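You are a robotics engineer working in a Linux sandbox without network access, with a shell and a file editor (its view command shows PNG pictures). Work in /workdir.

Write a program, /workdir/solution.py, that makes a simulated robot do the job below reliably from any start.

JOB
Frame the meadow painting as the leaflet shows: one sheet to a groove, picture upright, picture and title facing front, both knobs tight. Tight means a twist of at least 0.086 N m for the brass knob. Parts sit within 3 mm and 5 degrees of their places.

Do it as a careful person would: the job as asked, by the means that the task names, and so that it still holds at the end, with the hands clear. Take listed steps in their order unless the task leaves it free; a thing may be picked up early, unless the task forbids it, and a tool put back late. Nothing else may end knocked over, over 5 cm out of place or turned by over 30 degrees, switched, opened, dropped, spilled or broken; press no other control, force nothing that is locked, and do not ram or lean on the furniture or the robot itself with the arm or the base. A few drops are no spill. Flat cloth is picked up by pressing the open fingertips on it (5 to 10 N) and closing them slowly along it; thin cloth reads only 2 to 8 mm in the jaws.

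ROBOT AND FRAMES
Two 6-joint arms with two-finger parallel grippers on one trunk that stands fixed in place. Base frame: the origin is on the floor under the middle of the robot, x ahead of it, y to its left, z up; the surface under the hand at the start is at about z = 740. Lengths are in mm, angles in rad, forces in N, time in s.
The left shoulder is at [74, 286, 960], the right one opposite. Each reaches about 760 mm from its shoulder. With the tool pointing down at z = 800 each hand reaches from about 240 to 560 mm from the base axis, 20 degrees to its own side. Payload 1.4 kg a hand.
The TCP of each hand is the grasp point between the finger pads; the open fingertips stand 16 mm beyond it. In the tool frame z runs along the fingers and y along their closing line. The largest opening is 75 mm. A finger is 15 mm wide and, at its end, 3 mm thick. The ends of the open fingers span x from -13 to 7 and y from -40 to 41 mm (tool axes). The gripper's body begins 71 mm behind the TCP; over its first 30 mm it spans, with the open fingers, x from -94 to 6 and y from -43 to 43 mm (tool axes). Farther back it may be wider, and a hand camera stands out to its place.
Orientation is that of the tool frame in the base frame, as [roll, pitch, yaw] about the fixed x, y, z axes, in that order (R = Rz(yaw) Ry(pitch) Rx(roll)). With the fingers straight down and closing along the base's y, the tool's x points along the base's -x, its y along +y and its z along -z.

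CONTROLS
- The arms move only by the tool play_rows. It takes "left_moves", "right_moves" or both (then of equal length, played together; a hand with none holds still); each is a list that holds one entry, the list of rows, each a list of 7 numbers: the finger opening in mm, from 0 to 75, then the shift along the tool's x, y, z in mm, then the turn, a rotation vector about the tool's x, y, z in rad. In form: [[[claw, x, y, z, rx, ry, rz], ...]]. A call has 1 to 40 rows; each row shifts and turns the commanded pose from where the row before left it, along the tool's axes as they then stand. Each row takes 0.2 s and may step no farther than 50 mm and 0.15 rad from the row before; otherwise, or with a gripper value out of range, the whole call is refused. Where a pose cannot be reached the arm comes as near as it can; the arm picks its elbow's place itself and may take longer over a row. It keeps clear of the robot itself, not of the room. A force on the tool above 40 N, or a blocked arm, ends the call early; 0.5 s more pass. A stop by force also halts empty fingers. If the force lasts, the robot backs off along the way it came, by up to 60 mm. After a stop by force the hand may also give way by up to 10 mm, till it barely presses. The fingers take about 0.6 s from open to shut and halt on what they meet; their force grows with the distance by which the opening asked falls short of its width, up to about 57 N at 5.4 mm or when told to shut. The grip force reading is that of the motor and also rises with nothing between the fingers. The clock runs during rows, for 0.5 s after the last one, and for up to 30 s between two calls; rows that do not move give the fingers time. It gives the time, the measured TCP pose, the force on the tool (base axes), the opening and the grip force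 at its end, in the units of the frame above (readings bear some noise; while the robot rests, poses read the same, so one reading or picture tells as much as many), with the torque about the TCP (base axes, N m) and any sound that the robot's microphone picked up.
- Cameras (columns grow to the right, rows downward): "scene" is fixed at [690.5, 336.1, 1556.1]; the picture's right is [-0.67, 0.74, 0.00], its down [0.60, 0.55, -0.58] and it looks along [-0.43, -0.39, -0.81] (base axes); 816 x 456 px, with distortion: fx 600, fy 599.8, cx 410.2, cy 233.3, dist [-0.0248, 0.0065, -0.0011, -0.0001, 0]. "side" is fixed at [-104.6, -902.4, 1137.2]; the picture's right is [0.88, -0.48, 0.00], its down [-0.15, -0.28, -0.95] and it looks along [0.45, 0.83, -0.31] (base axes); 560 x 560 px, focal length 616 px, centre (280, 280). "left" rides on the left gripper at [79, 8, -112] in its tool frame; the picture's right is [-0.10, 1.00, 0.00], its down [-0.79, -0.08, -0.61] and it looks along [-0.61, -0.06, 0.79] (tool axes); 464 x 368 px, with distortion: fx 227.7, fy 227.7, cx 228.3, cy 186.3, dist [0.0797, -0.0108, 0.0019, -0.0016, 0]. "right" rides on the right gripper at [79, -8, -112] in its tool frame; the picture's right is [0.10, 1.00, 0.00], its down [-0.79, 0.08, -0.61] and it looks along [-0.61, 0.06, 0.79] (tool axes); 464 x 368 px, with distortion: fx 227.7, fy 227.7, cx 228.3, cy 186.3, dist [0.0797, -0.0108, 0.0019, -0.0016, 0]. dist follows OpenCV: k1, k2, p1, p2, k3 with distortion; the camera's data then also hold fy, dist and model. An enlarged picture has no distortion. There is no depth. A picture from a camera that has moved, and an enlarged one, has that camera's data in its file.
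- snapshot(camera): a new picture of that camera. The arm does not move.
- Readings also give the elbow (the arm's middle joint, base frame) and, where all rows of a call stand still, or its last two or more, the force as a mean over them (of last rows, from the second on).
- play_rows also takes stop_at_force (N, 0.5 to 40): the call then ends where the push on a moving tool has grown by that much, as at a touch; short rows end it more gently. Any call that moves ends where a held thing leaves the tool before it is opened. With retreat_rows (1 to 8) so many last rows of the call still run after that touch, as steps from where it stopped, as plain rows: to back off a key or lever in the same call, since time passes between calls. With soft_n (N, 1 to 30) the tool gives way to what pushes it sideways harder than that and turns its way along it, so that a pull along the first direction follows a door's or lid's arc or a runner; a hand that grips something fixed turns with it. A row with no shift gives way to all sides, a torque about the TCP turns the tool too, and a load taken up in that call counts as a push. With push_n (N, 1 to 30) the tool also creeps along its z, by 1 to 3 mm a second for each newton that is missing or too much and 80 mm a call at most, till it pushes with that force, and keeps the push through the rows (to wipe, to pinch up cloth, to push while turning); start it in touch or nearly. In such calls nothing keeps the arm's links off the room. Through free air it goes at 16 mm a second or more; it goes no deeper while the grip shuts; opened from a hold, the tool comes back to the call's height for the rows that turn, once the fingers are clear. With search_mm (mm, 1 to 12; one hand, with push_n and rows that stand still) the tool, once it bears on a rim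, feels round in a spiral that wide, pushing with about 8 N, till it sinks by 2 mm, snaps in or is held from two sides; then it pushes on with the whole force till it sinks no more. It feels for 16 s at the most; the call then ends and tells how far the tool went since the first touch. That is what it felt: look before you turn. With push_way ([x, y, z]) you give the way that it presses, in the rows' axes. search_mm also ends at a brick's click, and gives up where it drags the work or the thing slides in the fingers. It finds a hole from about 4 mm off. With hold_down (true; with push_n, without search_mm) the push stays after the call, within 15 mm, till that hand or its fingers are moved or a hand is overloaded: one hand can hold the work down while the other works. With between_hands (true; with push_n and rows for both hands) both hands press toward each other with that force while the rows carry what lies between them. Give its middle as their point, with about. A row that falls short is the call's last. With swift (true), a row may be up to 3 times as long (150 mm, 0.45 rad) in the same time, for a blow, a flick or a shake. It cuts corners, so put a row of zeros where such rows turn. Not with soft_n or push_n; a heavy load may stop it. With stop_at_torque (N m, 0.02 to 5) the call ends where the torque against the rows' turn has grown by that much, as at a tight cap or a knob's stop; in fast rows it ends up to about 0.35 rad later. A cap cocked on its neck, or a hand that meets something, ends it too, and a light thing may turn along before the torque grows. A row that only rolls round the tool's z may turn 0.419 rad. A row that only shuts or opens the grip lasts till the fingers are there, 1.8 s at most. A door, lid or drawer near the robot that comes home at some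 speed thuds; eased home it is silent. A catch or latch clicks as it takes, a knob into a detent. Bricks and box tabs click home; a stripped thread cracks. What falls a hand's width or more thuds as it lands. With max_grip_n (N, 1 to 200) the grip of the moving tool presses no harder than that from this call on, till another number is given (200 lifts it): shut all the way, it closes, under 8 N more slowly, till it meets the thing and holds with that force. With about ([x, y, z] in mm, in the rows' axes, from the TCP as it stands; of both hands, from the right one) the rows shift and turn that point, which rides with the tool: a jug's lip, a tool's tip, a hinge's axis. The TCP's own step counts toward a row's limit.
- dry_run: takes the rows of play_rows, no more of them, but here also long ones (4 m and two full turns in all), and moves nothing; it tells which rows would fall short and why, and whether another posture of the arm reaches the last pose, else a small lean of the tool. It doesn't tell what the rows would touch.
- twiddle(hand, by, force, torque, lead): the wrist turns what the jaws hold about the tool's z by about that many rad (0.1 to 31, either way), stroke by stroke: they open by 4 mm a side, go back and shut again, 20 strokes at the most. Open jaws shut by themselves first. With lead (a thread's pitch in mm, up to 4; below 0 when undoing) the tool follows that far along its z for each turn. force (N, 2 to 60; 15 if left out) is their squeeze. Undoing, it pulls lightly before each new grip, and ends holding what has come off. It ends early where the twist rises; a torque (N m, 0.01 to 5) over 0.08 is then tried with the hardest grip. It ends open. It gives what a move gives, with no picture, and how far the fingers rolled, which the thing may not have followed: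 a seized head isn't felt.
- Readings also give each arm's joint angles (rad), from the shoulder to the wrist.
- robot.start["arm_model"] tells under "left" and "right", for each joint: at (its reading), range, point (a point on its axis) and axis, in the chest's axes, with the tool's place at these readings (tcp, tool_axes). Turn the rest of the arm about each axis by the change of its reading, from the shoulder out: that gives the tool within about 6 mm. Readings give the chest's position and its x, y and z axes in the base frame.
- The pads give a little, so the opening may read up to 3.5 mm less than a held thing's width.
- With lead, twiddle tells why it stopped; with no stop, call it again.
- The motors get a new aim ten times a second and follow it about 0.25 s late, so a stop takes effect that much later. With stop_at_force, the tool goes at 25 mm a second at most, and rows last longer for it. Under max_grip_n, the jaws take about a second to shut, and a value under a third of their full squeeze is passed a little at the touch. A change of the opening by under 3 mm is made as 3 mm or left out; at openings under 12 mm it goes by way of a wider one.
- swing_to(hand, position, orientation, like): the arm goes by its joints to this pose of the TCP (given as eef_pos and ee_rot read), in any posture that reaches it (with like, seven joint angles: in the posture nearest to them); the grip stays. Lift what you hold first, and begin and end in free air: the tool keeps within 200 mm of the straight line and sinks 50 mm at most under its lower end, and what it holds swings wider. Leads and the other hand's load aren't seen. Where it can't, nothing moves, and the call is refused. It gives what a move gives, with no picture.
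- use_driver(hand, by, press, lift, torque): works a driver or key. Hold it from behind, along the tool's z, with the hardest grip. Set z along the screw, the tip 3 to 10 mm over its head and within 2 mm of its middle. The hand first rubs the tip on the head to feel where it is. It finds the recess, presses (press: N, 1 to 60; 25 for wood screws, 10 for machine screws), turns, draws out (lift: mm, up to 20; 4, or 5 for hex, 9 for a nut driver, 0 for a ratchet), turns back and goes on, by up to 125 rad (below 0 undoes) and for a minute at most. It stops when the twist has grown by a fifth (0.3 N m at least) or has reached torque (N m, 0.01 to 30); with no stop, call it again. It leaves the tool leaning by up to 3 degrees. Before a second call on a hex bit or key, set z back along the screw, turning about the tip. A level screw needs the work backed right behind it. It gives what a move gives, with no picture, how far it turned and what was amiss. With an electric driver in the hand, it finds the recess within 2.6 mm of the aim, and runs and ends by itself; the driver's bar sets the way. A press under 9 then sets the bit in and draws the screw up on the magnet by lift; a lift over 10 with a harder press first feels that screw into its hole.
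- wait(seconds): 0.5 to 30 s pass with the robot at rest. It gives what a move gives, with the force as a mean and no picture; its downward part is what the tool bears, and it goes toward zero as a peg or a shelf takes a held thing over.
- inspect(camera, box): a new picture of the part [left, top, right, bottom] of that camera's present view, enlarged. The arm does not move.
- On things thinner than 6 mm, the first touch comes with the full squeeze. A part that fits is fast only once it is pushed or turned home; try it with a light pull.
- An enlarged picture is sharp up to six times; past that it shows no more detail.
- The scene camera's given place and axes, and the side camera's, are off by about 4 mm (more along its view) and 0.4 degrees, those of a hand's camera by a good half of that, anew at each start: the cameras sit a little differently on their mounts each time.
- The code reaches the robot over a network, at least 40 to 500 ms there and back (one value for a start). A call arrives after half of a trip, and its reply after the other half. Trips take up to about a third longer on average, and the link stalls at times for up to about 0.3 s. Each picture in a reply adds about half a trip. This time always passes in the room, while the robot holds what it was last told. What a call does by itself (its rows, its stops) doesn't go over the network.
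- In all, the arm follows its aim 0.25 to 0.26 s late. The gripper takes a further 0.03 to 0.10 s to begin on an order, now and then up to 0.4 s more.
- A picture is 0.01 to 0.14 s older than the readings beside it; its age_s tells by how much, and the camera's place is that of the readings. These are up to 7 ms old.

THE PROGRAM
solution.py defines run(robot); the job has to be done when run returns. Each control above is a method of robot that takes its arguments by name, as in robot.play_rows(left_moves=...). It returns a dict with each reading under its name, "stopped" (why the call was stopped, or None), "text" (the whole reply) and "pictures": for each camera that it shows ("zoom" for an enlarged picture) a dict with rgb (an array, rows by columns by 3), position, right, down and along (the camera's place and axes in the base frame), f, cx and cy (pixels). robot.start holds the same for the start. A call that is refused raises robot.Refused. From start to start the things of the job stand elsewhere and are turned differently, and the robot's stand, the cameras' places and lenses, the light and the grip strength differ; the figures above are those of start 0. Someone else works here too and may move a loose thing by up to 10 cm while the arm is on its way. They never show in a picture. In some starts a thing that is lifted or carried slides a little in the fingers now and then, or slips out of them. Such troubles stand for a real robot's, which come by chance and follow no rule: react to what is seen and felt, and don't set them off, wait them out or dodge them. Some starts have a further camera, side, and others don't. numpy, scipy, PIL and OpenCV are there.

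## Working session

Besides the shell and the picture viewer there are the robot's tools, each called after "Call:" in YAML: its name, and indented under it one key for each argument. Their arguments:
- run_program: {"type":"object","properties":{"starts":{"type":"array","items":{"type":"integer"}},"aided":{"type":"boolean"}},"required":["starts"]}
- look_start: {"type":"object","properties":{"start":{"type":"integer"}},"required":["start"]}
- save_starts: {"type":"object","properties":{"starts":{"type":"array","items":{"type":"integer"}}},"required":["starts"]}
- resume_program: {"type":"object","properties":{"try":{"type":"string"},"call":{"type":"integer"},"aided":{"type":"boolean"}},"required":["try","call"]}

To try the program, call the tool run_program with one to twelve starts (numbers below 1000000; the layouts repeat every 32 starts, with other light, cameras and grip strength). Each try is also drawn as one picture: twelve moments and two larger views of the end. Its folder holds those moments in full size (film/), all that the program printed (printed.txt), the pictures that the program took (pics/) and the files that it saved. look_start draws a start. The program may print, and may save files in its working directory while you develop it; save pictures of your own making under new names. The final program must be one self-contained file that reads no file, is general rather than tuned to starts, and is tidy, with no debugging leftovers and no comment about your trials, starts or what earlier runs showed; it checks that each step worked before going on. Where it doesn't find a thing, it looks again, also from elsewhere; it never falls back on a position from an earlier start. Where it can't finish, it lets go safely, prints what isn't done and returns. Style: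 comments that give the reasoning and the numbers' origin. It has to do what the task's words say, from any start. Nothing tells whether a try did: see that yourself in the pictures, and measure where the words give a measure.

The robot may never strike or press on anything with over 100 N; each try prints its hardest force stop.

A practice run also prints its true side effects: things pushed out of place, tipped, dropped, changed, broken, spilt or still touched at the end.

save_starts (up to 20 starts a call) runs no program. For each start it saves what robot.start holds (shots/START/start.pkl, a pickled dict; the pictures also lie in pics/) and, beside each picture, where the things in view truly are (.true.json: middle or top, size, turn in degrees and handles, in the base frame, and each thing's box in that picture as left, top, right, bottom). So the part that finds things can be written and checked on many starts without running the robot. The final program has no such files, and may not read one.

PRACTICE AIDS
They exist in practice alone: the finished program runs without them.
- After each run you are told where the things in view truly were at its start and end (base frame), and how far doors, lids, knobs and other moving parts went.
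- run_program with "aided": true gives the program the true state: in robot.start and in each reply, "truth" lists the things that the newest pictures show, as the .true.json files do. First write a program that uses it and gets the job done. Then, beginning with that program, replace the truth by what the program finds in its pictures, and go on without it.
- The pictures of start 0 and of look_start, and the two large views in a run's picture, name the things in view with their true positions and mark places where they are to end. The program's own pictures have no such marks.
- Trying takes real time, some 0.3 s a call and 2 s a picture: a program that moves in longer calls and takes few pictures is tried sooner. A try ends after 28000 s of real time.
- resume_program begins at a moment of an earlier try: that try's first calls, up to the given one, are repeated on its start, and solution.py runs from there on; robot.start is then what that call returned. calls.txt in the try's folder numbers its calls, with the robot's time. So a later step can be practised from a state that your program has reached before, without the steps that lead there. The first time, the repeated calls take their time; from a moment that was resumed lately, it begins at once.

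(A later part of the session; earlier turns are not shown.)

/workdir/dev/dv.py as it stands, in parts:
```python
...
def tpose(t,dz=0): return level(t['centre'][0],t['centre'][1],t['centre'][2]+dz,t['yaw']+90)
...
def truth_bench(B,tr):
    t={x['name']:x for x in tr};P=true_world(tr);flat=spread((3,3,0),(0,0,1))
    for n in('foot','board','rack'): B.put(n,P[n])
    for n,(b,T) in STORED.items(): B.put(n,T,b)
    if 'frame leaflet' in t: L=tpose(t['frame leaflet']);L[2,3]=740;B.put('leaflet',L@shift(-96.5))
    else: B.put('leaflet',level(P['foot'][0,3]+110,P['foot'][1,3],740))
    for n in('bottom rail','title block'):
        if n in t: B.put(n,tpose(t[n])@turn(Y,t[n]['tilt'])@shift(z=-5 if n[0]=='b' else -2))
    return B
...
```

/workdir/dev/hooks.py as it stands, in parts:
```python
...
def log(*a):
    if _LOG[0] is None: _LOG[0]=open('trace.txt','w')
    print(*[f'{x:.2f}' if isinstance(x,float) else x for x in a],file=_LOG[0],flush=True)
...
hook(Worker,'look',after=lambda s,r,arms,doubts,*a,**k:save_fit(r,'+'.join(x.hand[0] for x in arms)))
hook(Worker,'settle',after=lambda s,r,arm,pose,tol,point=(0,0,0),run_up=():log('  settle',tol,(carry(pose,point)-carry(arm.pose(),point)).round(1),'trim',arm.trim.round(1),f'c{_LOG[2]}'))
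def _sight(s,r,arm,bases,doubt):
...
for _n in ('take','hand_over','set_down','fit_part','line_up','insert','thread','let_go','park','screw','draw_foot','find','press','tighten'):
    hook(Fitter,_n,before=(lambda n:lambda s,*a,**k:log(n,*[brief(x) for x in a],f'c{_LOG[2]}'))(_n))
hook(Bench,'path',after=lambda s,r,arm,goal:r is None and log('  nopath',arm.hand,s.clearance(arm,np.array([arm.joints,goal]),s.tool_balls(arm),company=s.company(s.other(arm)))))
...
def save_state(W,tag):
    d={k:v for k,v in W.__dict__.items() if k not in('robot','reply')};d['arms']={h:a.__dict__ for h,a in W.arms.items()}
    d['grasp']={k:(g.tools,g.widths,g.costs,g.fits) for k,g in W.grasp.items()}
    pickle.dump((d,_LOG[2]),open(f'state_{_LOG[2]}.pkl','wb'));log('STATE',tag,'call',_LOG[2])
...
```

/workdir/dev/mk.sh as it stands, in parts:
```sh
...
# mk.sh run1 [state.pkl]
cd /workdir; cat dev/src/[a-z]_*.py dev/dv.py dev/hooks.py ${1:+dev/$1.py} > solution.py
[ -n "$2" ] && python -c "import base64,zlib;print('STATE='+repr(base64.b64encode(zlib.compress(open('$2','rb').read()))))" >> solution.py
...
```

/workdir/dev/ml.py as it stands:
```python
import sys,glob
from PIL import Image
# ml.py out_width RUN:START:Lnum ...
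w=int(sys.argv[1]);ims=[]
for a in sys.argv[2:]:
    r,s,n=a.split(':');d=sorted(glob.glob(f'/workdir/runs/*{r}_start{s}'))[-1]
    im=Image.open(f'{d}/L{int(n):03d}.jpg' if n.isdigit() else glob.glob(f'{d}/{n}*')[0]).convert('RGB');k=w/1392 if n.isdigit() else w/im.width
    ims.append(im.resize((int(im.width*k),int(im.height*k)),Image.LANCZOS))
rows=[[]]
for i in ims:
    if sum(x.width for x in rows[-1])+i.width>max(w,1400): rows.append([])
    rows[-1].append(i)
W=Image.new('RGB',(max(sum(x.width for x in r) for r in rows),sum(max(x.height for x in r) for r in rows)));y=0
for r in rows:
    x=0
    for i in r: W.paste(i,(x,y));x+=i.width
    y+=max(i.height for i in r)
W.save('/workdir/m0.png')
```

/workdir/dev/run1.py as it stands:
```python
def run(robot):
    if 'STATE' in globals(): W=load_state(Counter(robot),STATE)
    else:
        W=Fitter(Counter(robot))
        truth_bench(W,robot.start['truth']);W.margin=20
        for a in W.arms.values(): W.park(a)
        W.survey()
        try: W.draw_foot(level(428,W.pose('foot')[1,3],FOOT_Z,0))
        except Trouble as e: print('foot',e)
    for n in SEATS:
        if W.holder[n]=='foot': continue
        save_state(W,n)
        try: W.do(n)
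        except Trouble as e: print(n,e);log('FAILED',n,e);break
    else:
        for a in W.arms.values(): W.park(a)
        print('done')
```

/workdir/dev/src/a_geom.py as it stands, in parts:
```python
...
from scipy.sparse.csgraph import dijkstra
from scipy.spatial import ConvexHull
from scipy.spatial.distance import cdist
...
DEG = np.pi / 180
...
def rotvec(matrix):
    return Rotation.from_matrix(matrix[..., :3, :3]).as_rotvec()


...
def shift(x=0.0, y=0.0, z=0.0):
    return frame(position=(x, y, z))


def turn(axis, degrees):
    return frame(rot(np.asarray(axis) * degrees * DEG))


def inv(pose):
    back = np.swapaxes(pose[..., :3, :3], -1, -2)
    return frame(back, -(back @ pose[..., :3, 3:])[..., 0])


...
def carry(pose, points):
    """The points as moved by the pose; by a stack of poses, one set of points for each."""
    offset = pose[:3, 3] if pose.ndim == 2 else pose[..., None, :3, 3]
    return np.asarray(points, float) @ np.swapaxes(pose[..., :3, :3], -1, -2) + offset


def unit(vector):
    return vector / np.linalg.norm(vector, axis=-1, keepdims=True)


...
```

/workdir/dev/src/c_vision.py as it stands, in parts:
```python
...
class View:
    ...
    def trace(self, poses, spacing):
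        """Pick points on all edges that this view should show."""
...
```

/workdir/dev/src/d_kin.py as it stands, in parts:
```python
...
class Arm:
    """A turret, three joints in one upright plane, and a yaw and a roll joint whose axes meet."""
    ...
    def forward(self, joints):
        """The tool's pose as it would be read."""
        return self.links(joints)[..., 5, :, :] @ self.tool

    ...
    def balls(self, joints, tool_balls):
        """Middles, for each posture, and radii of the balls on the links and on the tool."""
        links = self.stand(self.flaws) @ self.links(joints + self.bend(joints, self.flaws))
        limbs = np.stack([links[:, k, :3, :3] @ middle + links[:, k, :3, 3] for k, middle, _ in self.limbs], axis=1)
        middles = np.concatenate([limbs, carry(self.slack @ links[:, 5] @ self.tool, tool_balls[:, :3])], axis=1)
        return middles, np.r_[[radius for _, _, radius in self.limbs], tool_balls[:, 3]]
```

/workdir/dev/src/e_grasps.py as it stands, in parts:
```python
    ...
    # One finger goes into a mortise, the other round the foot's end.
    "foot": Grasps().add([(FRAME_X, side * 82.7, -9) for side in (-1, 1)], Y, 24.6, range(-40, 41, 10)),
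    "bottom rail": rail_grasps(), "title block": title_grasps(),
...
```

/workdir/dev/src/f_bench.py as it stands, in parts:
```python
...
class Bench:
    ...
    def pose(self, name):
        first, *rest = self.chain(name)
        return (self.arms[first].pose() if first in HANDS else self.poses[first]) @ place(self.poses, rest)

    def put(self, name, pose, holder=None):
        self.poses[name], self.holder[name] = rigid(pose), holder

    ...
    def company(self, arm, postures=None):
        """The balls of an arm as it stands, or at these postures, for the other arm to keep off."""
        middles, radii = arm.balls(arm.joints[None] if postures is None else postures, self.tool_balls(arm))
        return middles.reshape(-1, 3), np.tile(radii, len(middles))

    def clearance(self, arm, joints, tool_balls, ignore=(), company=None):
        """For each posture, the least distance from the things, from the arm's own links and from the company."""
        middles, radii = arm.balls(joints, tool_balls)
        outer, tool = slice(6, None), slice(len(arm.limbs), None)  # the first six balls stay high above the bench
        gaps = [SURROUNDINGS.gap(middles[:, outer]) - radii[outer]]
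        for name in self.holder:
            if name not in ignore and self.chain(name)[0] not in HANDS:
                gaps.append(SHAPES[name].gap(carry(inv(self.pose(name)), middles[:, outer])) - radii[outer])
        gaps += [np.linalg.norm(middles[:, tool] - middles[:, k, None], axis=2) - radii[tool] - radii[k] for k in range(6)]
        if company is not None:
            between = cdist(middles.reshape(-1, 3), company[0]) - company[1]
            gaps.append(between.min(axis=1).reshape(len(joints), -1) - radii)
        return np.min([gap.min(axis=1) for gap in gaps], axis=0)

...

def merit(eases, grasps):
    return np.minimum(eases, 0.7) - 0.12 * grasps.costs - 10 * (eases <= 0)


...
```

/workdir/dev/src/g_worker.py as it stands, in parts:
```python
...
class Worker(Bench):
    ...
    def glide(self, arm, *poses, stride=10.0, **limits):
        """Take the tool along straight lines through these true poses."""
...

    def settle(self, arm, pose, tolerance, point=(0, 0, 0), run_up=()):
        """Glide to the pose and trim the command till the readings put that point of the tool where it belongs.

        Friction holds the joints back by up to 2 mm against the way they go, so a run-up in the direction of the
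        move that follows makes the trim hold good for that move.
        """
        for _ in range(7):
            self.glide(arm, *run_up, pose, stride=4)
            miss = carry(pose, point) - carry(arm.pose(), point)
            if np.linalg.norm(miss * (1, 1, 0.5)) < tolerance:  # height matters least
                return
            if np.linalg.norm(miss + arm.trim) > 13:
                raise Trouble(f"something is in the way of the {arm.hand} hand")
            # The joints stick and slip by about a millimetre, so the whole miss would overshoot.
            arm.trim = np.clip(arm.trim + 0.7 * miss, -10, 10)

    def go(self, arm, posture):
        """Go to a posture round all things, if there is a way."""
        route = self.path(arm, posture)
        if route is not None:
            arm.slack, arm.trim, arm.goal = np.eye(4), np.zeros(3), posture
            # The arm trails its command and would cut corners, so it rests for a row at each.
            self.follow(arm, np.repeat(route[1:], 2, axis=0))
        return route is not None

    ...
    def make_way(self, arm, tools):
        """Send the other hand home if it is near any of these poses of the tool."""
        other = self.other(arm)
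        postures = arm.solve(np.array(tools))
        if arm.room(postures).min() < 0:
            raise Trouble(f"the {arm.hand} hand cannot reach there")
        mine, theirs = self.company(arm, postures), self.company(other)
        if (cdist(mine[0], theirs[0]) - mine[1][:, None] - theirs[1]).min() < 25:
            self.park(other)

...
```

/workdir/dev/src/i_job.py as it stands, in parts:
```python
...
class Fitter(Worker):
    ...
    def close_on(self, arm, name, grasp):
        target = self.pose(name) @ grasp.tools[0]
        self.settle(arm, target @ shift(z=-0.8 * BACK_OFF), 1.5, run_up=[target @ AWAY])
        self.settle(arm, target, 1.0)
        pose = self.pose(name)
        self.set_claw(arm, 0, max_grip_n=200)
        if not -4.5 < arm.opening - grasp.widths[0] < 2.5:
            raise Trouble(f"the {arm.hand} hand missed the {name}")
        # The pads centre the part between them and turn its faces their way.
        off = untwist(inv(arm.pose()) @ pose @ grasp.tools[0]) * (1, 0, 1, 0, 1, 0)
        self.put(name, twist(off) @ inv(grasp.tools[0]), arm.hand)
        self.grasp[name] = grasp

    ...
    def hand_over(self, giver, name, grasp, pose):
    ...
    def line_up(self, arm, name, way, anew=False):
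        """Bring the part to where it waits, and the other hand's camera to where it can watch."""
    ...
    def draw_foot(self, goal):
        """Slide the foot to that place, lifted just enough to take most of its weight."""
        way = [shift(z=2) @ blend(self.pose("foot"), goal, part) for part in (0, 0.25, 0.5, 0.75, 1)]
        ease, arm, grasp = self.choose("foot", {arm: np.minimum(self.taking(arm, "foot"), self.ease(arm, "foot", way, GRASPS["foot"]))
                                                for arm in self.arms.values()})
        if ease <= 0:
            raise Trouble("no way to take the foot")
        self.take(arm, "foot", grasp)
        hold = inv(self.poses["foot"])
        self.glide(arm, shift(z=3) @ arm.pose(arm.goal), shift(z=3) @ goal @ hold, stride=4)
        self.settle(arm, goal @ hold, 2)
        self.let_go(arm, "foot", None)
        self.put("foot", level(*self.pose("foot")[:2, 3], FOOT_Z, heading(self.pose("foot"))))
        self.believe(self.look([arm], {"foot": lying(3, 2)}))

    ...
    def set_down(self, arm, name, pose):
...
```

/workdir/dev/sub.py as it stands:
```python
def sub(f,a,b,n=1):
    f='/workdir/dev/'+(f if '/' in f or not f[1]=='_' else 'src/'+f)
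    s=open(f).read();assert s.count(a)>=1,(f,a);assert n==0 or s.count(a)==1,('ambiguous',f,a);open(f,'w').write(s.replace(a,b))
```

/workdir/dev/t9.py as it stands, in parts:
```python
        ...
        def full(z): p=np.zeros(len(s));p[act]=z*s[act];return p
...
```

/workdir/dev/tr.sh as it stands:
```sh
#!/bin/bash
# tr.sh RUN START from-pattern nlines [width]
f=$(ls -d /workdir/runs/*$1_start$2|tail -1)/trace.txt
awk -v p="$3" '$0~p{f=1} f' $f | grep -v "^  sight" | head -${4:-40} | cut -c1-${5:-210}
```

```bash
cd /workdir && dev/tr.sh 023 1 draw_foot 8 200; dev/tr.sh 023 14 draw_foot 8 200; tail -3 runs/023_start3/printed.txt; free -m; python - <<'E'
exec(open('/workdir/dev/off.py').read())
for s in (8,14):
  J=pickle.load(open(f'runs/023_start{s}/jd.pkl','rb'));st=pickle.load(open(f'shots/{s}/start.pkl','rb'))
  for i,(h,q,r,f,t) in enumerate(J):
    a=Arm(st,h);A,B=a.forward(q),a.forward(r)
    if 24<i<36: print(i,h,A[:3,3].round(1),(B[:3,3]-A[:3,3]).round(1),(rotvec(B@inv(A))/DEG).round(1),f,t)
E
python dev/ml.py 700 023:14:film/0[5-6] 023:14:film/08 023:14:film/11 023:3:film/11 023:14:1
```

```text
draw_foot  c43
take right foot tool[12 -83 7 0 180 0] c43
  L001 r foot:219/0.96 foot[0.9 0.1 0 0 0 -0.1] R[0.3 0 -0.7 0.1 0.1 0]
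  settle 1.50 [ 0.4 -0.4  0.2] trim [-1.  -0.8 -3. ] c48
  settle 1.00 [ 0.3 -0.5 -1. ] trim [-1.  -0.8 -3. ] c49
  width 24.30 of 24.60 54.20 [-0.5  0.   1.2  0.   0.1  0. ]
  MOVED frame foot [436. -36. 753.] -91.00 2 c51
  !! draw_foot something is in the way of the right hand
draw_foot  c40
take left foot tool[12 83 7 0 180 0] c40
  L001 l foot:215/0.98 foot[0.4 -0.3 0 0 0 -0.1] L[0.2 0.1 -0.2 0 0.1 0]
  settle 1.50 [-1.1 -0.2 -0.8] trim [ 0.3 -0.5 -2.5] c45
  settle 1.00 [-0.2 -0.1 -2.1] trim [ -1.6   0.  -10. ] c52
  width 24.20 of 24.60 60.00 [ 0.2 -0.   2.   0.   0.2  0. ]
  !! draw_foot something is in the way of the left hand
STATE first upright call 55
foot something is in the way of the left hand
               total        used        free      shared  buff/cache   available
Mem:            3984         268        3791          13          97        3716
Swap:              0           0           0
25 left [469.7  73.1 792.4] [1.2 0.3 4.2] [-0.4 -0.1  0.3] [3.9, -1.9, 1.2] [-0.01, 0.09, 0.03]
26 left [469.7  72.8 766.7] [1.4 0.2 5.3] [-0.3  0.   0.3] [4.2, -1.0, 1.8] [-0.06, 0.02, 0.03]
27 left [469.2  72.8 765.3] [ 1.8 -0.   6.5] [-0.3  0.   0.3] [2.8, -0.8, 2.2] [-0.03, -0.04, 0.0]
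28 left [468.7  73.  764.1] [ 1.8 -0.2  7.2] [-0.4 -0.1  0.3] [2.3, -1.6, 2.9] [-0.06, -0.07, -0.02]
29 left [468.7  73.  764.1] [1.5 0.3 7.2] [-0.3 -0.3  0.2] [3.1, -1.9, 2.5] [0.31, 0.26, -0.04]
30 left [436.8  78.3 768.4] [6.3 4.  3.3] [ 0.1 -0.9  0.2] [0.8, 1.9, 2.3] [-0.12, 0.13, 0.01]
31 left [436.8  78.2 765.4] [6.2 4.1 6.3] [ 0.1 -1.1  0.2] [5.3, -1.3, 2.3] [0.27, 0.38, -0.05]
32 left [433.7  75.3 765.1] [8.9 6.4 7.1] [ 0.1 -1.5  0.3] [4.5, 0.7, 1.3] [-0.1, 0.27, 0.0]
33 left [430.8  72.8 764.7] [11.3  8.5  7.3] [ 0.1 -1.5  0.3] [4.3, 2.6, 2.2] [-0.3, 0.28, 0.01]
34 right [ 235.  -429.8 1015. ] [ 2.  -1.5 -0.8] [-0.   0.1 -0.1] [1.6, -0.4, 0.6] [-0.01, 0.01, -0.05]
35 right [ 477.1 -189.3  939.8] [-0.9  0.2  1.6] [ 0.1 -0.2 -0.3] [-7.7, -1.8, -2.2] [-0.03, -0.08, 0.02]
25 left [453.7 111.6 791. ] [0.8 0.7 3.4] [ 0.1 -0.1 -0. ] [-4.0, 2.0, 0.8] [0.03, -0.03, 0.0]
26 left [453.8 111.4 765.4] [ 1.8 -0.5  7.1] [-0.  -0.4 -0. ] [1.8, -0.4, 3.1] [-0.01, -0.08, -0.04]
27 left [452.2 112.  762.2] [ 1.3 -0.5  8.2] [-0.1 -0.3 -0. ] [-5.5, 2.8, 3.3] [-0.02, -0.1, -0.04]
28 left [452.3 112.3 760.5] [ 1.3 -0.1  9.5] [-0.1 -0.3  0.1] [-3.9, 2.4, 4.6] [-0.05, -0.08, 0.01]
29 left [452.1 112.  759. ] [ 1.3 -0.4 11. ] [-0.1 -0.3 -0. ] [-0.9, 0.4, 3.9] [-0.02, -0.06, 0.02]
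30 left [452.1 112.1 757.9] [ 1.5 -0.1 12.1] [-0.1 -0.3  0.1] [0.3, -0.1, 4.0] [-0.05, -0.05, 0.02]
31 left [452.  112.  757.9] [ 1.6 -0.1 12.1] [-0.1 -0.3  0.1] [0.8, -0.4, 3.5] [-0.03, -0.07, -0.01]
32 left [451.9 111.9 757.9] [ 1.7  0.  12.1] [-0.1 -0.3  0.1] [0.6, 0.2, 5.0] [-0.02, 0.02, 0.02]
33 left [451.9 111.9 757.9] [ 1.8  0.6 12. ] [-0.2 -0.3 -0. ] [-0.3, -0.5, 4.4] [0.26, 0.12, -0.01]
34 left [441.  112.5 762.9] [10.   0.8  9.3] [-0.1 -1.8 -0.4] [6.4, -1.8, 3.5] [-0.01, 0.35, -0.04]
35 left [441.  112.5 759.9] [10.3  0.8 11.5] [-0.1 -2.  -0.3] [5.6, -1.4, 3.6] [0.1, 0.39, 0.0]
```

View /workdir/m0.png

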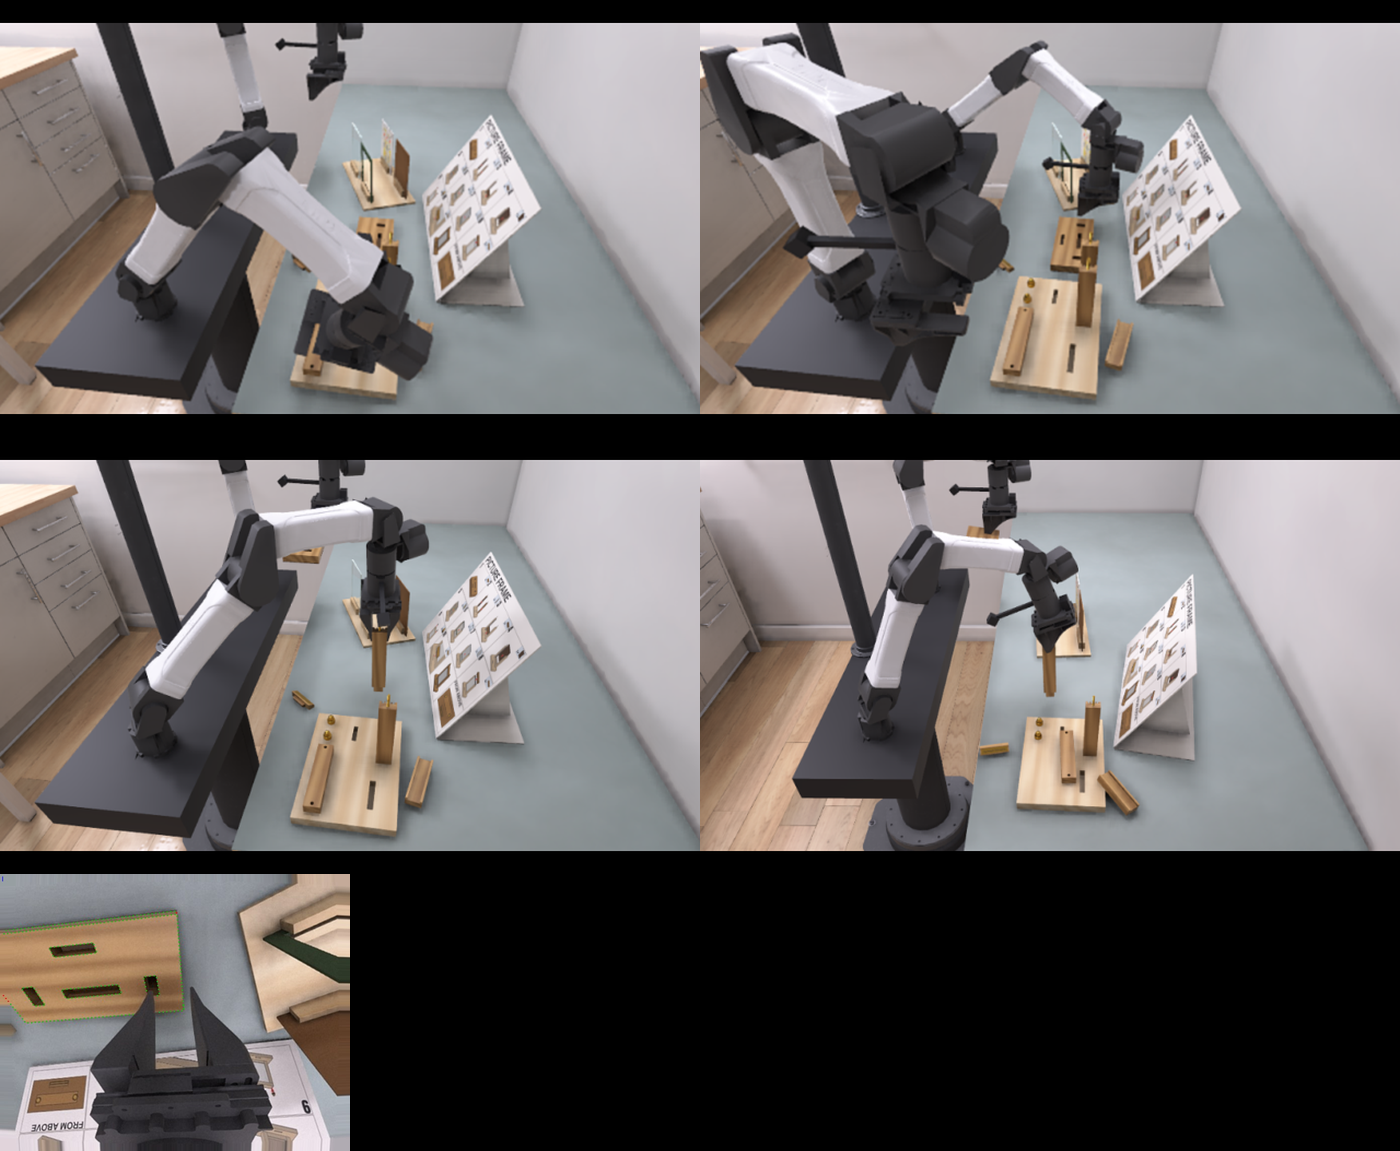

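```bash
cd /workdir
cat > /tmp/e.py <<'E'
exec(open('/workdir/dev/sub.py').read())
sub('f_bench.py','''        middles, radii = arm.balls(joints, tool_balls)
        outer, tool''','''        if len(joints) > 150:  # in portions, to spare memory
            return np.concatenate([self.clearance(arm, part, tool_balls, ignore, company)
                                   for part in np.array_split(joints, len(joints) // 100)])
        middles, radii = arm.balls(joints, tool_balls)
        outer, tool''')
sub('f_bench.py','''            between = cdist(middles.reshape(-1, 3), company[0]) - company[1]
            gaps.append(between.min(axis=1).reshape(len(joints), -1) - radii)
''','''            gaps.append(between(middles, *company) - radii)
''')
sub('f_bench.py','''def merit(''','''def between(points, middles, radii):
    """Distance of each point from the nearest of these balls."""
    gaps = np.full(points.shape[:-1], np.inf)
    for size in np.unique(np.ceil(radii / 3)):
        pick = np.ceil(radii / 3) == size
        gaps = np.minimum(gaps, cKDTree(middles[pick]).query(points, distance_upper_bound=200)[0] - radii[pick].max())
    return gaps


def merit(''')
sub('a_geom.py','import ConvexHull','import ConvexHull, cKDTree')
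sub('g_worker.py','''        mine, theirs = self.company(arm, postures), self.company(other)
        if (cdist(mine[0], theirs[0]) - mine[1][:, None] - theirs[1]).min() < 25:''','''        middles, radii = self.company(arm, postures)
        if (between(middles, *self.company(other)) - radii).min() < 25:''')
sub('g_worker.py','''    def go(self, arm, posture):''','''    def relax(self, arm):
        """Command the hand to where it is, so that it no longer presses."""
        arm.trim = np.zeros(3)
        self.glide(arm, arm.pose(), stride=4)

    def go(self, arm, posture):''')
sub('e_grasps.py','side * 82.7, -9)','side * 82.7, -6)')
sub('i_job.py','''        self.glide(arm, shift(z=3) @ arm.pose(arm.goal), shift(z=3) @ goal @ hold, stride=4)
        self.settle(arm, goal @ hold, 2)
''','''        # Under the foot's weight the hand sags by about 6 mm, and friction holds it back by about as much.
        beyond = shift(*5 * unit(goal[:3, 3] - self.pose("foot")[:3, 3])) @ goal @ hold
        self.glide(arm, shift(z=10) @ arm.pose(arm.goal), shift(z=10) @ beyond, beyond, stride=4)
        self.relax(arm)
''')
sub('i_job.py','self.settle(arm, target, 1.0)\n        pose','self.settle(arm, target, 1.0, rounds=3)\n        pose')
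sub('g_worker.py','point=(0, 0, 0), run_up=()):','point=(0, 0, 0), run_up=(), rounds=6):')
sub('g_worker.py','''        for _ in range(7):
            self.glide(arm, *run_up, pose, stride=4)
            miss = carry(pose, point) - carry(arm.pose(), point)
''','''        miss = np.zeros(3)
        for _ in range(rounds):
            # The joints stick and slip by about a millimetre, so the whole miss would overshoot.
            arm.trim = np.clip(arm.trim + 0.7 * miss, -10, 10)
            self.glide(arm, *run_up, pose, stride=4)
            miss = carry(pose, point) - carry(arm.pose(), point)
''')
sub('g_worker.py','''            # The joints stick and slip by about a millimetre, so the whole miss would overshoot.
            arm.trim = np.clip(arm.trim + 0.7 * miss, -10, 10)

''','\n')
sub('hooks.py','point=(0,0,0),run_up=():','point=(0,0,0),run_up=(),rounds=0:')
sub('run1.py',"        save_state(W,n)\n","""        save_state(W,n)
        for t in W.robot.snapshot(camera='scene').get('truth',[]):
            if t['name']==n and n in('top rail','title block','bottom rail') and np.linalg.norm(W.pose(n)[:2,3]-t['centre'][:2])>25:
                log('REFOUND',t);W.put(n,tpose(t)@turn(Y,t['tilt'])@shift(z={'top':-10,'tit':-4,'bot':-5}[n[:3]]))
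""")
sub('run1.py',"except Trouble as e: print('foot',e)","except Trouble as e: print('foot',e);return")
sub('dv.py',"else -2))","else -4))")
E
python /tmp/e.py; dev/mk.sh run1; cat > dev/sum.sh <<'E'
#!/bin/bash
for d in /workdir/runs/$1_start*; do echo -n "== ${d##*_}: "; grep -E "STATE|FAILED|MOVED|REFOUND|STOP|SOUND|TROUBLE|^hand_over|^set_down|^find|^line_up.*True" $d/trace.txt | cut -c1-${2:-120} | sed -E 's/STATE //;s/ call / /;s/^hand_over.*/HO/;s/^set_down.*/SD/;s/^line_up.*/RETRY/' | tr '\n' ';' ; echo; done
E
chmod +x dev/sum.sh; sed -i "s/log(n,\*\[brief(x) for x in a\],/log(n,*[brief(x) for x in (*a,*k.values())],/" dev/hooks.py; dev/mk.sh run1
```

```text
(no output)
```

Call:
run_program:
  starts: [1,3,8,9,11]
  aided: true

```text
start 1: the program crashed; ended at 172 s after 57 calls; force stops 0; side effects: none; picture: runs/024_start1/film.png
truly, at the start (base frame, mm): frame foot middle [458.0, -36.0, 751.0], turned -96.0 degrees; frame upright middle [498.0, -205.0, 845.0], turned -90.0 degrees; frame upright middle [498.0, -275.0, 845.0], turned -90.0 degrees; bottom rail middle [282.0, -385.0, 755.0], turned 98.0 degrees; top rail middle [378.0, -338.0, 771.0], turned -90.0 degrees; title block middle [287.0, -208.0, 752.0], turned -102.0 degrees; clear pane middle [381.0, 292.0, 823.0], turned -83.0 degrees; window mount middle [395.0, 152.0, 823.0], turned -83.0 degrees; meadow painting middle [482.0, 305.0, 823.0], turned -83.0 degrees; backing board middle [500.0, 166.0, 823.0], turned -83.0 degrees; brass knob middle [374.0, -188.0, 772.0], turned -90.0 degrees; brass knob middle [374.0, -233.0, 772.0], turned -90.0 degrees; sheet rack middle [438.0, 228.0, 755.0], turned -83.0 degrees; frame parts board middle [436.0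, -293.0, 750.0], turned -90.0 degrees; frame leaflet middle [691.0, -11.0, 873.0], turned -90.0 degrees
truly, at the end (base frame, mm): frame foot middle [424.0, -39.0, 751.0], turned -92.0 degrees; frame upright middle [498.0, -205.0, 845.0], turned -90.0 degrees; frame upright middle [498.0, -275.0, 845.0], turned -90.0 degrees; bottom rail middle [282.0, -385.0, 755.0], turned 98.0 degrees; top rail middle [378.0, -338.0, 771.0], turned -90.0 degrees; title block middle [287.0, -208.0, 752.0], turned -102.0 degrees; clear pane middle [381.0, 292.0, 823.0], turned -83.0 degrees; window mount middle [395.0, 152.0, 823.0], turned -83.0 degrees; meadow painting middle [482.0, 305.0, 823.0], turned -83.0 degrees; backing board middle [500.0, 166.0, 823.0], turned -83.0 degrees; brass knob middle [374.0, -188.0, 772.0], turned -90.0 degrees; brass knob middle [374.0, -233.0, 772.0], turned -90.0 degrees; frame parts board middle [436.0, -293.0, 750.0], turned -90.0 degrees; frame leaflet middle [691.0, -11.0, 873.0], turned -90.0 degrees; sheet rack middle [438.0, 228.0, 755.0], turned -83.0 degrees
ast):
  File "<frozen runpy>", line 203, in _run_module_as_main
  File "<frozen runpy>", line 88, in _run_code
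  File "solution.py", line 1942, in run
    try: W.do(n)
         ~~~~^^^
  File "solution.py", line 1732, in do
    ease, arm, grasp = self.first_hold(name)
                       ~~~~~~~~~~~~~~~^^^^^^
  File "solution.py", line 1086, in first_hold
    plans = [self.best_hold(name)]
             ~~~~~~~~~~~~~~^^^^^^
  File "solution.py", line 1017, in best_hold
    return self.choose(name, {arm: np.minimum(self.taking(arm, name, pose), self.fitting(arm, name).max(axis=0))
                                                                            ~~~~~~~~~~~~^^^^^^^^^^^
  File "solution.py", line 1000, in fitting
    return np.array([np.where(grasps.fits, self.ease(arm, name, self.pose("foot") @ way, grasps), -1) for way in ways(name)])
                                           ~~~~~~~~~^^^^^^^^^^^^^^^^^^^^^^^^^^^^^^^^^^^^^^^^^^^^
  File "solution.py", line 988, in ease
    gap = self.clearance(arm, joints[:, pick].reshape(-1, 6), hand_balls(open_width(name, width)), [name])
  File "solution.py", line 913, in clearance
    return np.concatenate([self.clearance(arm, part, tool_balls, ignore, company)
                           ~~~~~~~~~~~~~~^^^^^^^^^^^^^^^^^^^^^^^^^^^^^^^^^^^^^^^^
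  File "solution.py", line 913, in clearance
    return np.concatenate([self.clearance(arm, part, tool_balls, ignore, company)
                           ~~~~~~~~~~~~~~^^^^^^^^^^^^^^^^^^^^^^^^^^^^^^^^^^^^^^^^
  File "solution.py", line 913, in clearance
    return np.concatenate([self.clearance(arm, part, tool_balls, ignore, company)
                           ~~~~~~~~~~~~~~^^^^^^^^^^^^^^^^^^^^^^^^^^^^^^^^^^^^^^^^
  [Previous line repeated 985 more times]
  File "solution.py", line 914, in clearance
    for part in np.array_split(joints, len(joints) // 100)])
                ~~~~~~~~~~~~~~^^^^^^^^^^^^^^^^^^^^^^^^^^^^
    sary = _nx.swapaxes(ary, axis, 0)
    return _wrapfunc(a, 'swapaxes', axis1, axis2)
RecursionError: maximum recursion depth exceeded

start 3: the program ran to its end; ended at 236 s after 107 calls; force stops 0; side effects: frame upright1 is still touched; picture: runs/024_start3/film.png
truly, at the start (base frame, mm): frame foot middle [512.0, -26.0, 751.0], turned -82.0 degrees; frame upright middle [534.0, -208.0, 845.0], turned -93.0 degrees; frame upright middle [530.0, -278.0, 845.0], turned -93.0 degrees; bottom rail middle [584.0, -392.0, 760.0], turned -55.0 degrees; top rail middle [407.0, -335.0, 771.0], turned -93.0 degrees; title block middle [305.0, -262.0, 752.0], turned 10.0 degrees; clear pane middle [419.0, 316.0, 823.0], turned -88.0 degrees; window mount middle [421.0, 176.0, 823.0], turned -88.0 degrees; meadow painting middle [522.0, 320.0, 823.0], turned -88.0 degrees; backing board middle [527.0, 180.0, 823.0], turned -88.0 degrees; brass knob middle [411.0, -185.0, 772.0], turned -93.0 degrees; brass knob middle [409.0, -230.0, 772.0], turned -93.0 degrees; sheet rack middle [471.0, 248.0, 755.0], turned -88.0 degrees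; frame parts board middle [468.0, -293.0, 750.0], turned -93.0 degrees
truly, at the end (base frame, mm): frame foot middle [422.0, -20.0, 751.0], turned -88.0 degrees; frame upright middle [438.0, -80.0, 847.0], turned -88.0 degrees; frame upright middle [526.0, -279.0, 868.0], turned -93.0 degrees; bottom rail middle [584.0, -392.0, 760.0], turned -55.0 degrees; top rail middle [407.0, -335.0, 771.0], turned -93.0 degrees; title block middle [305.0, -262.0, 752.0], turned 10.0 degrees; clear pane middle [419.0, 316.0, 823.0], turned -88.0 degrees; window mount middle [421.0, 176.0, 823.0], turned -88.0 degrees; meadow painting middle [522.0, 320.0, 823.0], turned -88.0 degrees; backing board middle [527.0, 180.0, 823.0], turned -88.0 degrees; brass knob middle [411.0, -185.0, 772.0], turned -93.0 degrees; brass knob middle [409.0, -230.0, 772.0], turned -93.0 degrees; frame parts board middle [468.0, -293.0, 750.0], turned -93.0 degrees; frame leaflet middle [724.0, -60.0, 873.0], turned -101.0 degrees; sheet rack middle [471.0, 248.0, 755.0], turned -88.0 degrees; barrel tray middle [695.0, -335.0, 565.0], turned -90.0 degrees
second upright the right hand cannot reach there

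start 8: the program ran to its end; ended at 138 s after 49 calls; force stops 0; side effects: none; picture: runs/024_start8/film.png
truly, at the start (base frame, mm): frame foot middle [442.0, 3.0, 751.0], turned -101.0 degrees; frame upright middle [477.0, -182.0, 845.0], turned -90.0 degrees; frame upright middle [477.0, -252.0, 845.0], turned -90.0 degrees; bottom rail middle [553.0, -301.0, 755.0], turned -71.0 degrees; top rail middle [357.0, -315.0, 771.0], turned -90.0 degrees; title block middle [270.0, -220.0, 752.0], turned -23.0 degrees; clear pane middle [380.0, 339.0, 823.0], turned -88.0 degrees; window mount middle [381.0, 199.0, 823.0], turned -88.0 degrees; meadow painting middle [482.0, 343.0, 823.0], turned -88.0 degrees; backing board middle [488.0, 203.0, 823.0], turned -88.0 degrees; brass knob middle [353.0, -165.0, 772.0], turned -90.0 degrees; brass knob middle [353.0, -210.0, 772.0], turned -90.0 degrees; sheet rack middle [432.0, 271.0, 755.0], turned -88.0 degrees; frame parts board middle [415.0, -270.0, 750.0], turned -90.0 degrees; frame leaflet middle [675.0, -11.0, 873.0], turned -90.0 degrees
truly, at the end (base frame, mm): frame foot middle [367.0, 17.0, 751.0], turned -99.0 degrees; frame upright middle [477.0, -182.0, 845.0], turned -90.0 degrees; frame upright middle [477.0, -252.0, 845.0], turned -90.0 degrees; bottom rail middle [553.0, -301.0, 755.0], turned -71.0 degrees; top rail middle [357.0, -315.0, 771.0], turned -90.0 degrees; title block middle [270.0, -220.0, 752.0], turned -23.0 degrees; clear pane middle [380.0, 339.0, 823.0], turned -88.0 degrees; window mount middle [381.0, 199.0, 823.0], turned -88.0 degrees; meadow painting middle [482.0, 343.0, 823.0], turned -88.0 degrees; backing board middle [488.0,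 203.0, 823.0], turned -88.0 degrees; brass knob middle [353.0, -165.0, 772.0], turned -90.0 degrees; brass knob middle [353.0, -210.0, 772.0], turned -90.0 degrees; sheet rack middle [432.0, 271.0, 755.0], turned -88.0 degrees; frame leaflet middle [675.0, -11.0, 873.0], turned -90.0 degrees; frame parts board middle [415.0, -270.0, 750.0], turned -90.0 degrees
foot the left hand missed the foot

start 9: the program crashed; ended at 210 s after 100 calls; force stops 0; side effects: none; picture: runs/024_start9/film.png
truly, at the start (base frame, mm): frame foot middle [495.0, 17.0, 751.0], turned -99.0 degrees; frame upright middle [555.0, -163.0, 845.0], turned -97.0 degrees; frame upright middle [546.0, -232.0, 845.0], turned -97.0 degrees; bottom rail middle [336.0, -229.0, 755.0], turned -100.0 degrees; top rail middle [419.0, -280.0, 771.0], turned -97.0 degrees; title block middle [305.0, 39.0, 752.0], turned -160.0 degrees; clear pane middle [423.0, 385.0, 823.0], turned -100.0 degrees; window mount middle [395.0, 248.0, 823.0], turned -100.0 degrees; meadow painting middle [523.0, 368.0, 823.0], turned -100.0 degrees; backing board middle [499.0, 230.0, 823.0], turned -100.0 degrees; brass knob middle [434.0, -130.0, 772.0], turned -97.0 degrees; brass knob middle [428.0, -175.0, 772.0], turned -97.0 degrees; frame parts board middle [482.0, -242.0, 750.0], turned -97.0 degrees; sheet rack middle [459.0, 308.0, 755.0], turned -100.0 degrees
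truly, at the end (base frame, mm): frame foot middle [422.0, 24.0, 751.0], turned -89.0 degrees; frame upright middle [437.0, -37.0, 847.0], turned -90.0 degrees; frame upright middle [546.0, -232.0, 845.0], turned -97.0 degrees; bottom rail middle [336.0, -229.0, 755.0], turned -100.0 degrees; top rail middle [419.0, -280.0, 771.0], turned -97.0 degrees; title block middle [305.0, 39.0, 752.0], turned -160.0 degrees; clear pane middle [423.0, 385.0, 823.0], turned -100.0 degrees; window mount middle [395.0, 248.0, 823.0], turned -100.0 degrees; meadow painting middle [523.0, 368.0, 823.0], turned -100.0 degrees; backing board middle [499.0, 230.0, 823.0], turned -100.0 degrees; brass knob middle [434.0, -130.0, 772.0], turned -97.0 degrees; brass knob middle [428.0, -175.0, 772.0], turned -97.0 degrees; frame parts board middle [482.0, -242.0, 750.0], turned -97.0 degrees; frame leaflet middle [743.0, 0.0, 873.0], turned -88.0 degrees; sheet rack middle [459.0, 308.0, 755.0], turned -100.0 degrees
ast):
  File "<frozen runpy>", line 203, in _run_module_as_main
  File "<frozen runpy>", line 88, in _run_code
  File "solution.py", line 1942, in run
    try: W.do(n)
         ~~~~^^^
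  File "solution.py", line 1732, in do
    ease, arm, grasp = self.first_hold(name)
                       ~~~~~~~~~~~~~~~^^^^^^
  File "solution.py", line 1086, in first_hold
    plans = [self.best_hold(name)]
             ~~~~~~~~~~~~~~^^^^^^
  File "solution.py", line 1017, in best_hold
    return self.choose(name, {arm: np.minimum(self.taking(arm, name, pose), self.fitting(arm, name).max(axis=0))
                                                                            ~~~~~~~~~~~~^^^^^^^^^^^
  File "solution.py", line 1000, in fitting
    return np.array([np.where(grasps.fits, self.ease(arm, name, self.pose("foot") @ way, grasps), -1) for way in ways(name)])
                                           ~~~~~~~~~^^^^^^^^^^^^^^^^^^^^^^^^^^^^^^^^^^^^^^^^^^^^
  File "solution.py", line 988, in ease
    gap = self.clearance(arm, joints[:, pick].reshape(-1, 6), hand_balls(open_width(name, width)), [name])
  File "solution.py", line 913, in clearance
    return np.concatenate([self.clearance(arm, part, tool_balls, ignore, company)
                           ~~~~~~~~~~~~~~^^^^^^^^^^^^^^^^^^^^^^^^^^^^^^^^^^^^^^^^
  File "solution.py", line 913, in clearance
    return np.concatenate([self.clearance(arm, part, tool_balls, ignore, company)
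                           ~~~~~~~~~~~~~~^^^^^^^^^^^^^^^^^^^^^^^^^^^^^^^^^^^^^^^^
  File "solution.py", line 913, in clearance
    return np.concatenate([self.clearance(arm, part, tool_balls, ignore, company)
                           ~~~~~~~~~~~~~~^^^^^^^^^^^^^^^^^^^^^^^^^^^^^^^^^^^^^^^^
  [Previous line repeated 985 more times]
  File "solution.py", line 914, in clearance
    for part in np.array_split(joints, len(joints) // 100)])
                ~~~~~~~~~~~~~~^^^^^^^^^^^^^^^^^^^^^^^^^^^^
    sary = _nx.swapaxes(ary, axis, 0)
    return _wrapfunc(a, 'swapaxes', axis1, axis2)
RecursionError: maximum recursion depth exceeded

start 11: the program crashed; ended at 152 s after 57 calls; force stops 0; side effects: none; picture: runs/024_start11/film.png
truly, at the start (base frame, mm): frame foot middle [435.0, -67.0, 751.0], turned -91.0 degrees; frame upright middle [460.0, -231.0, 845.0], turned -89.0 degrees; frame upright middle [462.0, -301.0, 845.0], turned -89.0 degrees; bottom rail middle [550.0, -348.0, 755.0], turned 97.0 degrees; top rail middle [343.0, -367.0, 771.0], turned -89.0 degrees; title block middle [297.0, -41.0, 752.0], turned 79.0 degrees; clear pane middle [396.0, 323.0, 823.0], turned -105.0 degrees; window mount middle [356.0, 188.0, 823.0], turned -105.0 degrees; meadow painting middle [495.0, 297.0, 823.0], turned -105.0 degrees; backing board middle [459.0, 161.0, 823.0], turned -105.0 degrees; brass knob middle [336.0, -217.0, 772.0], turned -89.0 degrees; brass knob middle [337.0, -262.0, 772.0], turned -89.0 degrees; sheet rack middle [425.0, 243.0, 755.0], turned -105.0 degrees; frame parts board middle [400.0, -320.0, 750.0], turned -89.0 degrees; frame leaflet middle [693.0, -39.0, 873.0], turned -92.0 degrees
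truly, at the end (base frame, mm): frame foot middle [429.0, -62.0, 751.0], turned -88.0 degrees; frame upright middle [460.0, -231.0, 845.0], turned -89.0 degrees; frame upright middle [462.0, -301.0, 845.0], turned -89.0 degrees; bottom rail middle [550.0, -348.0, 755.0], turned 97.0 degrees; top rail middle [343.0, -367.0, 771.0], turned -89.0 degrees; title block middle [297.0, -41.0, 752.0], turned 79.0 degrees; clear pane middle [396.0, 323.0, 823.0], turned -105.0 degrees; window mount middle [356.0, 188.0, 823.0], turned -105.0 degrees; meadow painting middle [495.0, 297.0, 823.0], turned -105.0 degrees; backing board middle [459.0, 161.0, 823.0], turned -105.0 degrees; brass knob middle [336.0, -217.0, 772.0], turned -89.0 degrees; brass knob middle [337.0, -262.0, 772.0], turned -89.0 degrees; sheet rack middle [425.0, 243.0, 755.0], turned -105.0 degrees; frame leaflet middle [693.0, -39.0, 873.0], turned -92.0 degrees; frame parts board middle [400.0, -320.0, 750.0], turned -89.0 degrees
ast):
  File "<frozen runpy>", line 203, in _run_module_as_main
  File "<frozen runpy>", line 88, in _run_code
  File "solution.py", line 1942, in run
    try: W.do(n)
         ~~~~^^^
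  File "solution.py", line 1732, in do
    ease, arm, grasp = self.first_hold(name)
                       ~~~~~~~~~~~~~~~^^^^^^
  File "solution.py", line 1086, in first_hold
    plans = [self.best_hold(name)]
             ~~~~~~~~~~~~~~^^^^^^
  File "solution.py", line 1017, in best_hold
    return self.choose(name, {arm: np.minimum(self.taking(arm, name, pose), self.fitting(arm, name).max(axis=0))
                                                                            ~~~~~~~~~~~~^^^^^^^^^^^
  File "solution.py", line 1000, in fitting
    return np.array([np.where(grasps.fits, self.ease(arm, name, self.pose("foot") @ way, grasps), -1) for way in ways(name)])
                                           ~~~~~~~~~^^^^^^^^^^^^^^^^^^^^^^^^^^^^^^^^^^^^^^^^^^^^
  File "solution.py", line 988, in ease
    gap = self.clearance(arm, joints[:, pick].reshape(-1, 6), hand_balls(open_width(name, width)), [name])
  File "solution.py", line 913, in clearance
    return np.concatenate([self.clearance(arm, part, tool_balls, ignore, company)
                           ~~~~~~~~~~~~~~^^^^^^^^^^^^^^^^^^^^^^^^^^^^^^^^^^^^^^^^
  File "solution.py", line 913, in clearance
    return np.concatenate([self.clearance(arm, part, tool_balls, ignore, company)
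                           ~~~~~~~~~~~~~~^^^^^^^^^^^^^^^^^^^^^^^^^^^^^^^^^^^^^^^^
  File "solution.py", line 913, in clearance
    return np.concatenate([self.clearance(arm, part, tool_balls, ignore, company)
                           ~~~~~~~~~~~~~~^^^^^^^^^^^^^^^^^^^^^^^^^^^^^^^^^^^^^^^^
  [Previous line repeated 985 more times]
  File "solution.py", line 914, in clearance
    for part in np.array_split(joints, len(joints) // 100)])
                ~~~~~~~~~~~~~~^^^^^^^^^^^^^^^^^^^^^^^^^^^^
    sary = _nx.swapaxes(ary, axis, 0)
    return _wrapfunc(a, 'swapaxes', axis1, axis2)
RecursionError: maximum recursion depth exceeded
```

```bash
cd /workdir; dev/sum.sh 024
```

```text
== start1:   MOVED frame foot [424. -39. 752.] -92.00 1 c52;first upright 56;
== start11:   MOVED frame foot [429. -63. 751.] -89.00 0 c52;first upright 56;
== start3:   MOVED frame foot [422. -20. 751.] -88.00 1 c49;first upright 53;RETRY;second upright 96;FAILED second upright the right hand cannot reach there;
== start8:   MOVED frame foot [382.  14. 751.] -100.00 0 c42;  MOVED frame foot [367.  17. 751.] -99.00 0 c44;
== start9:   MOVED frame foot [422.  24. 751.] -89.00 0 c53;first upright 57;second upright 99;
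```

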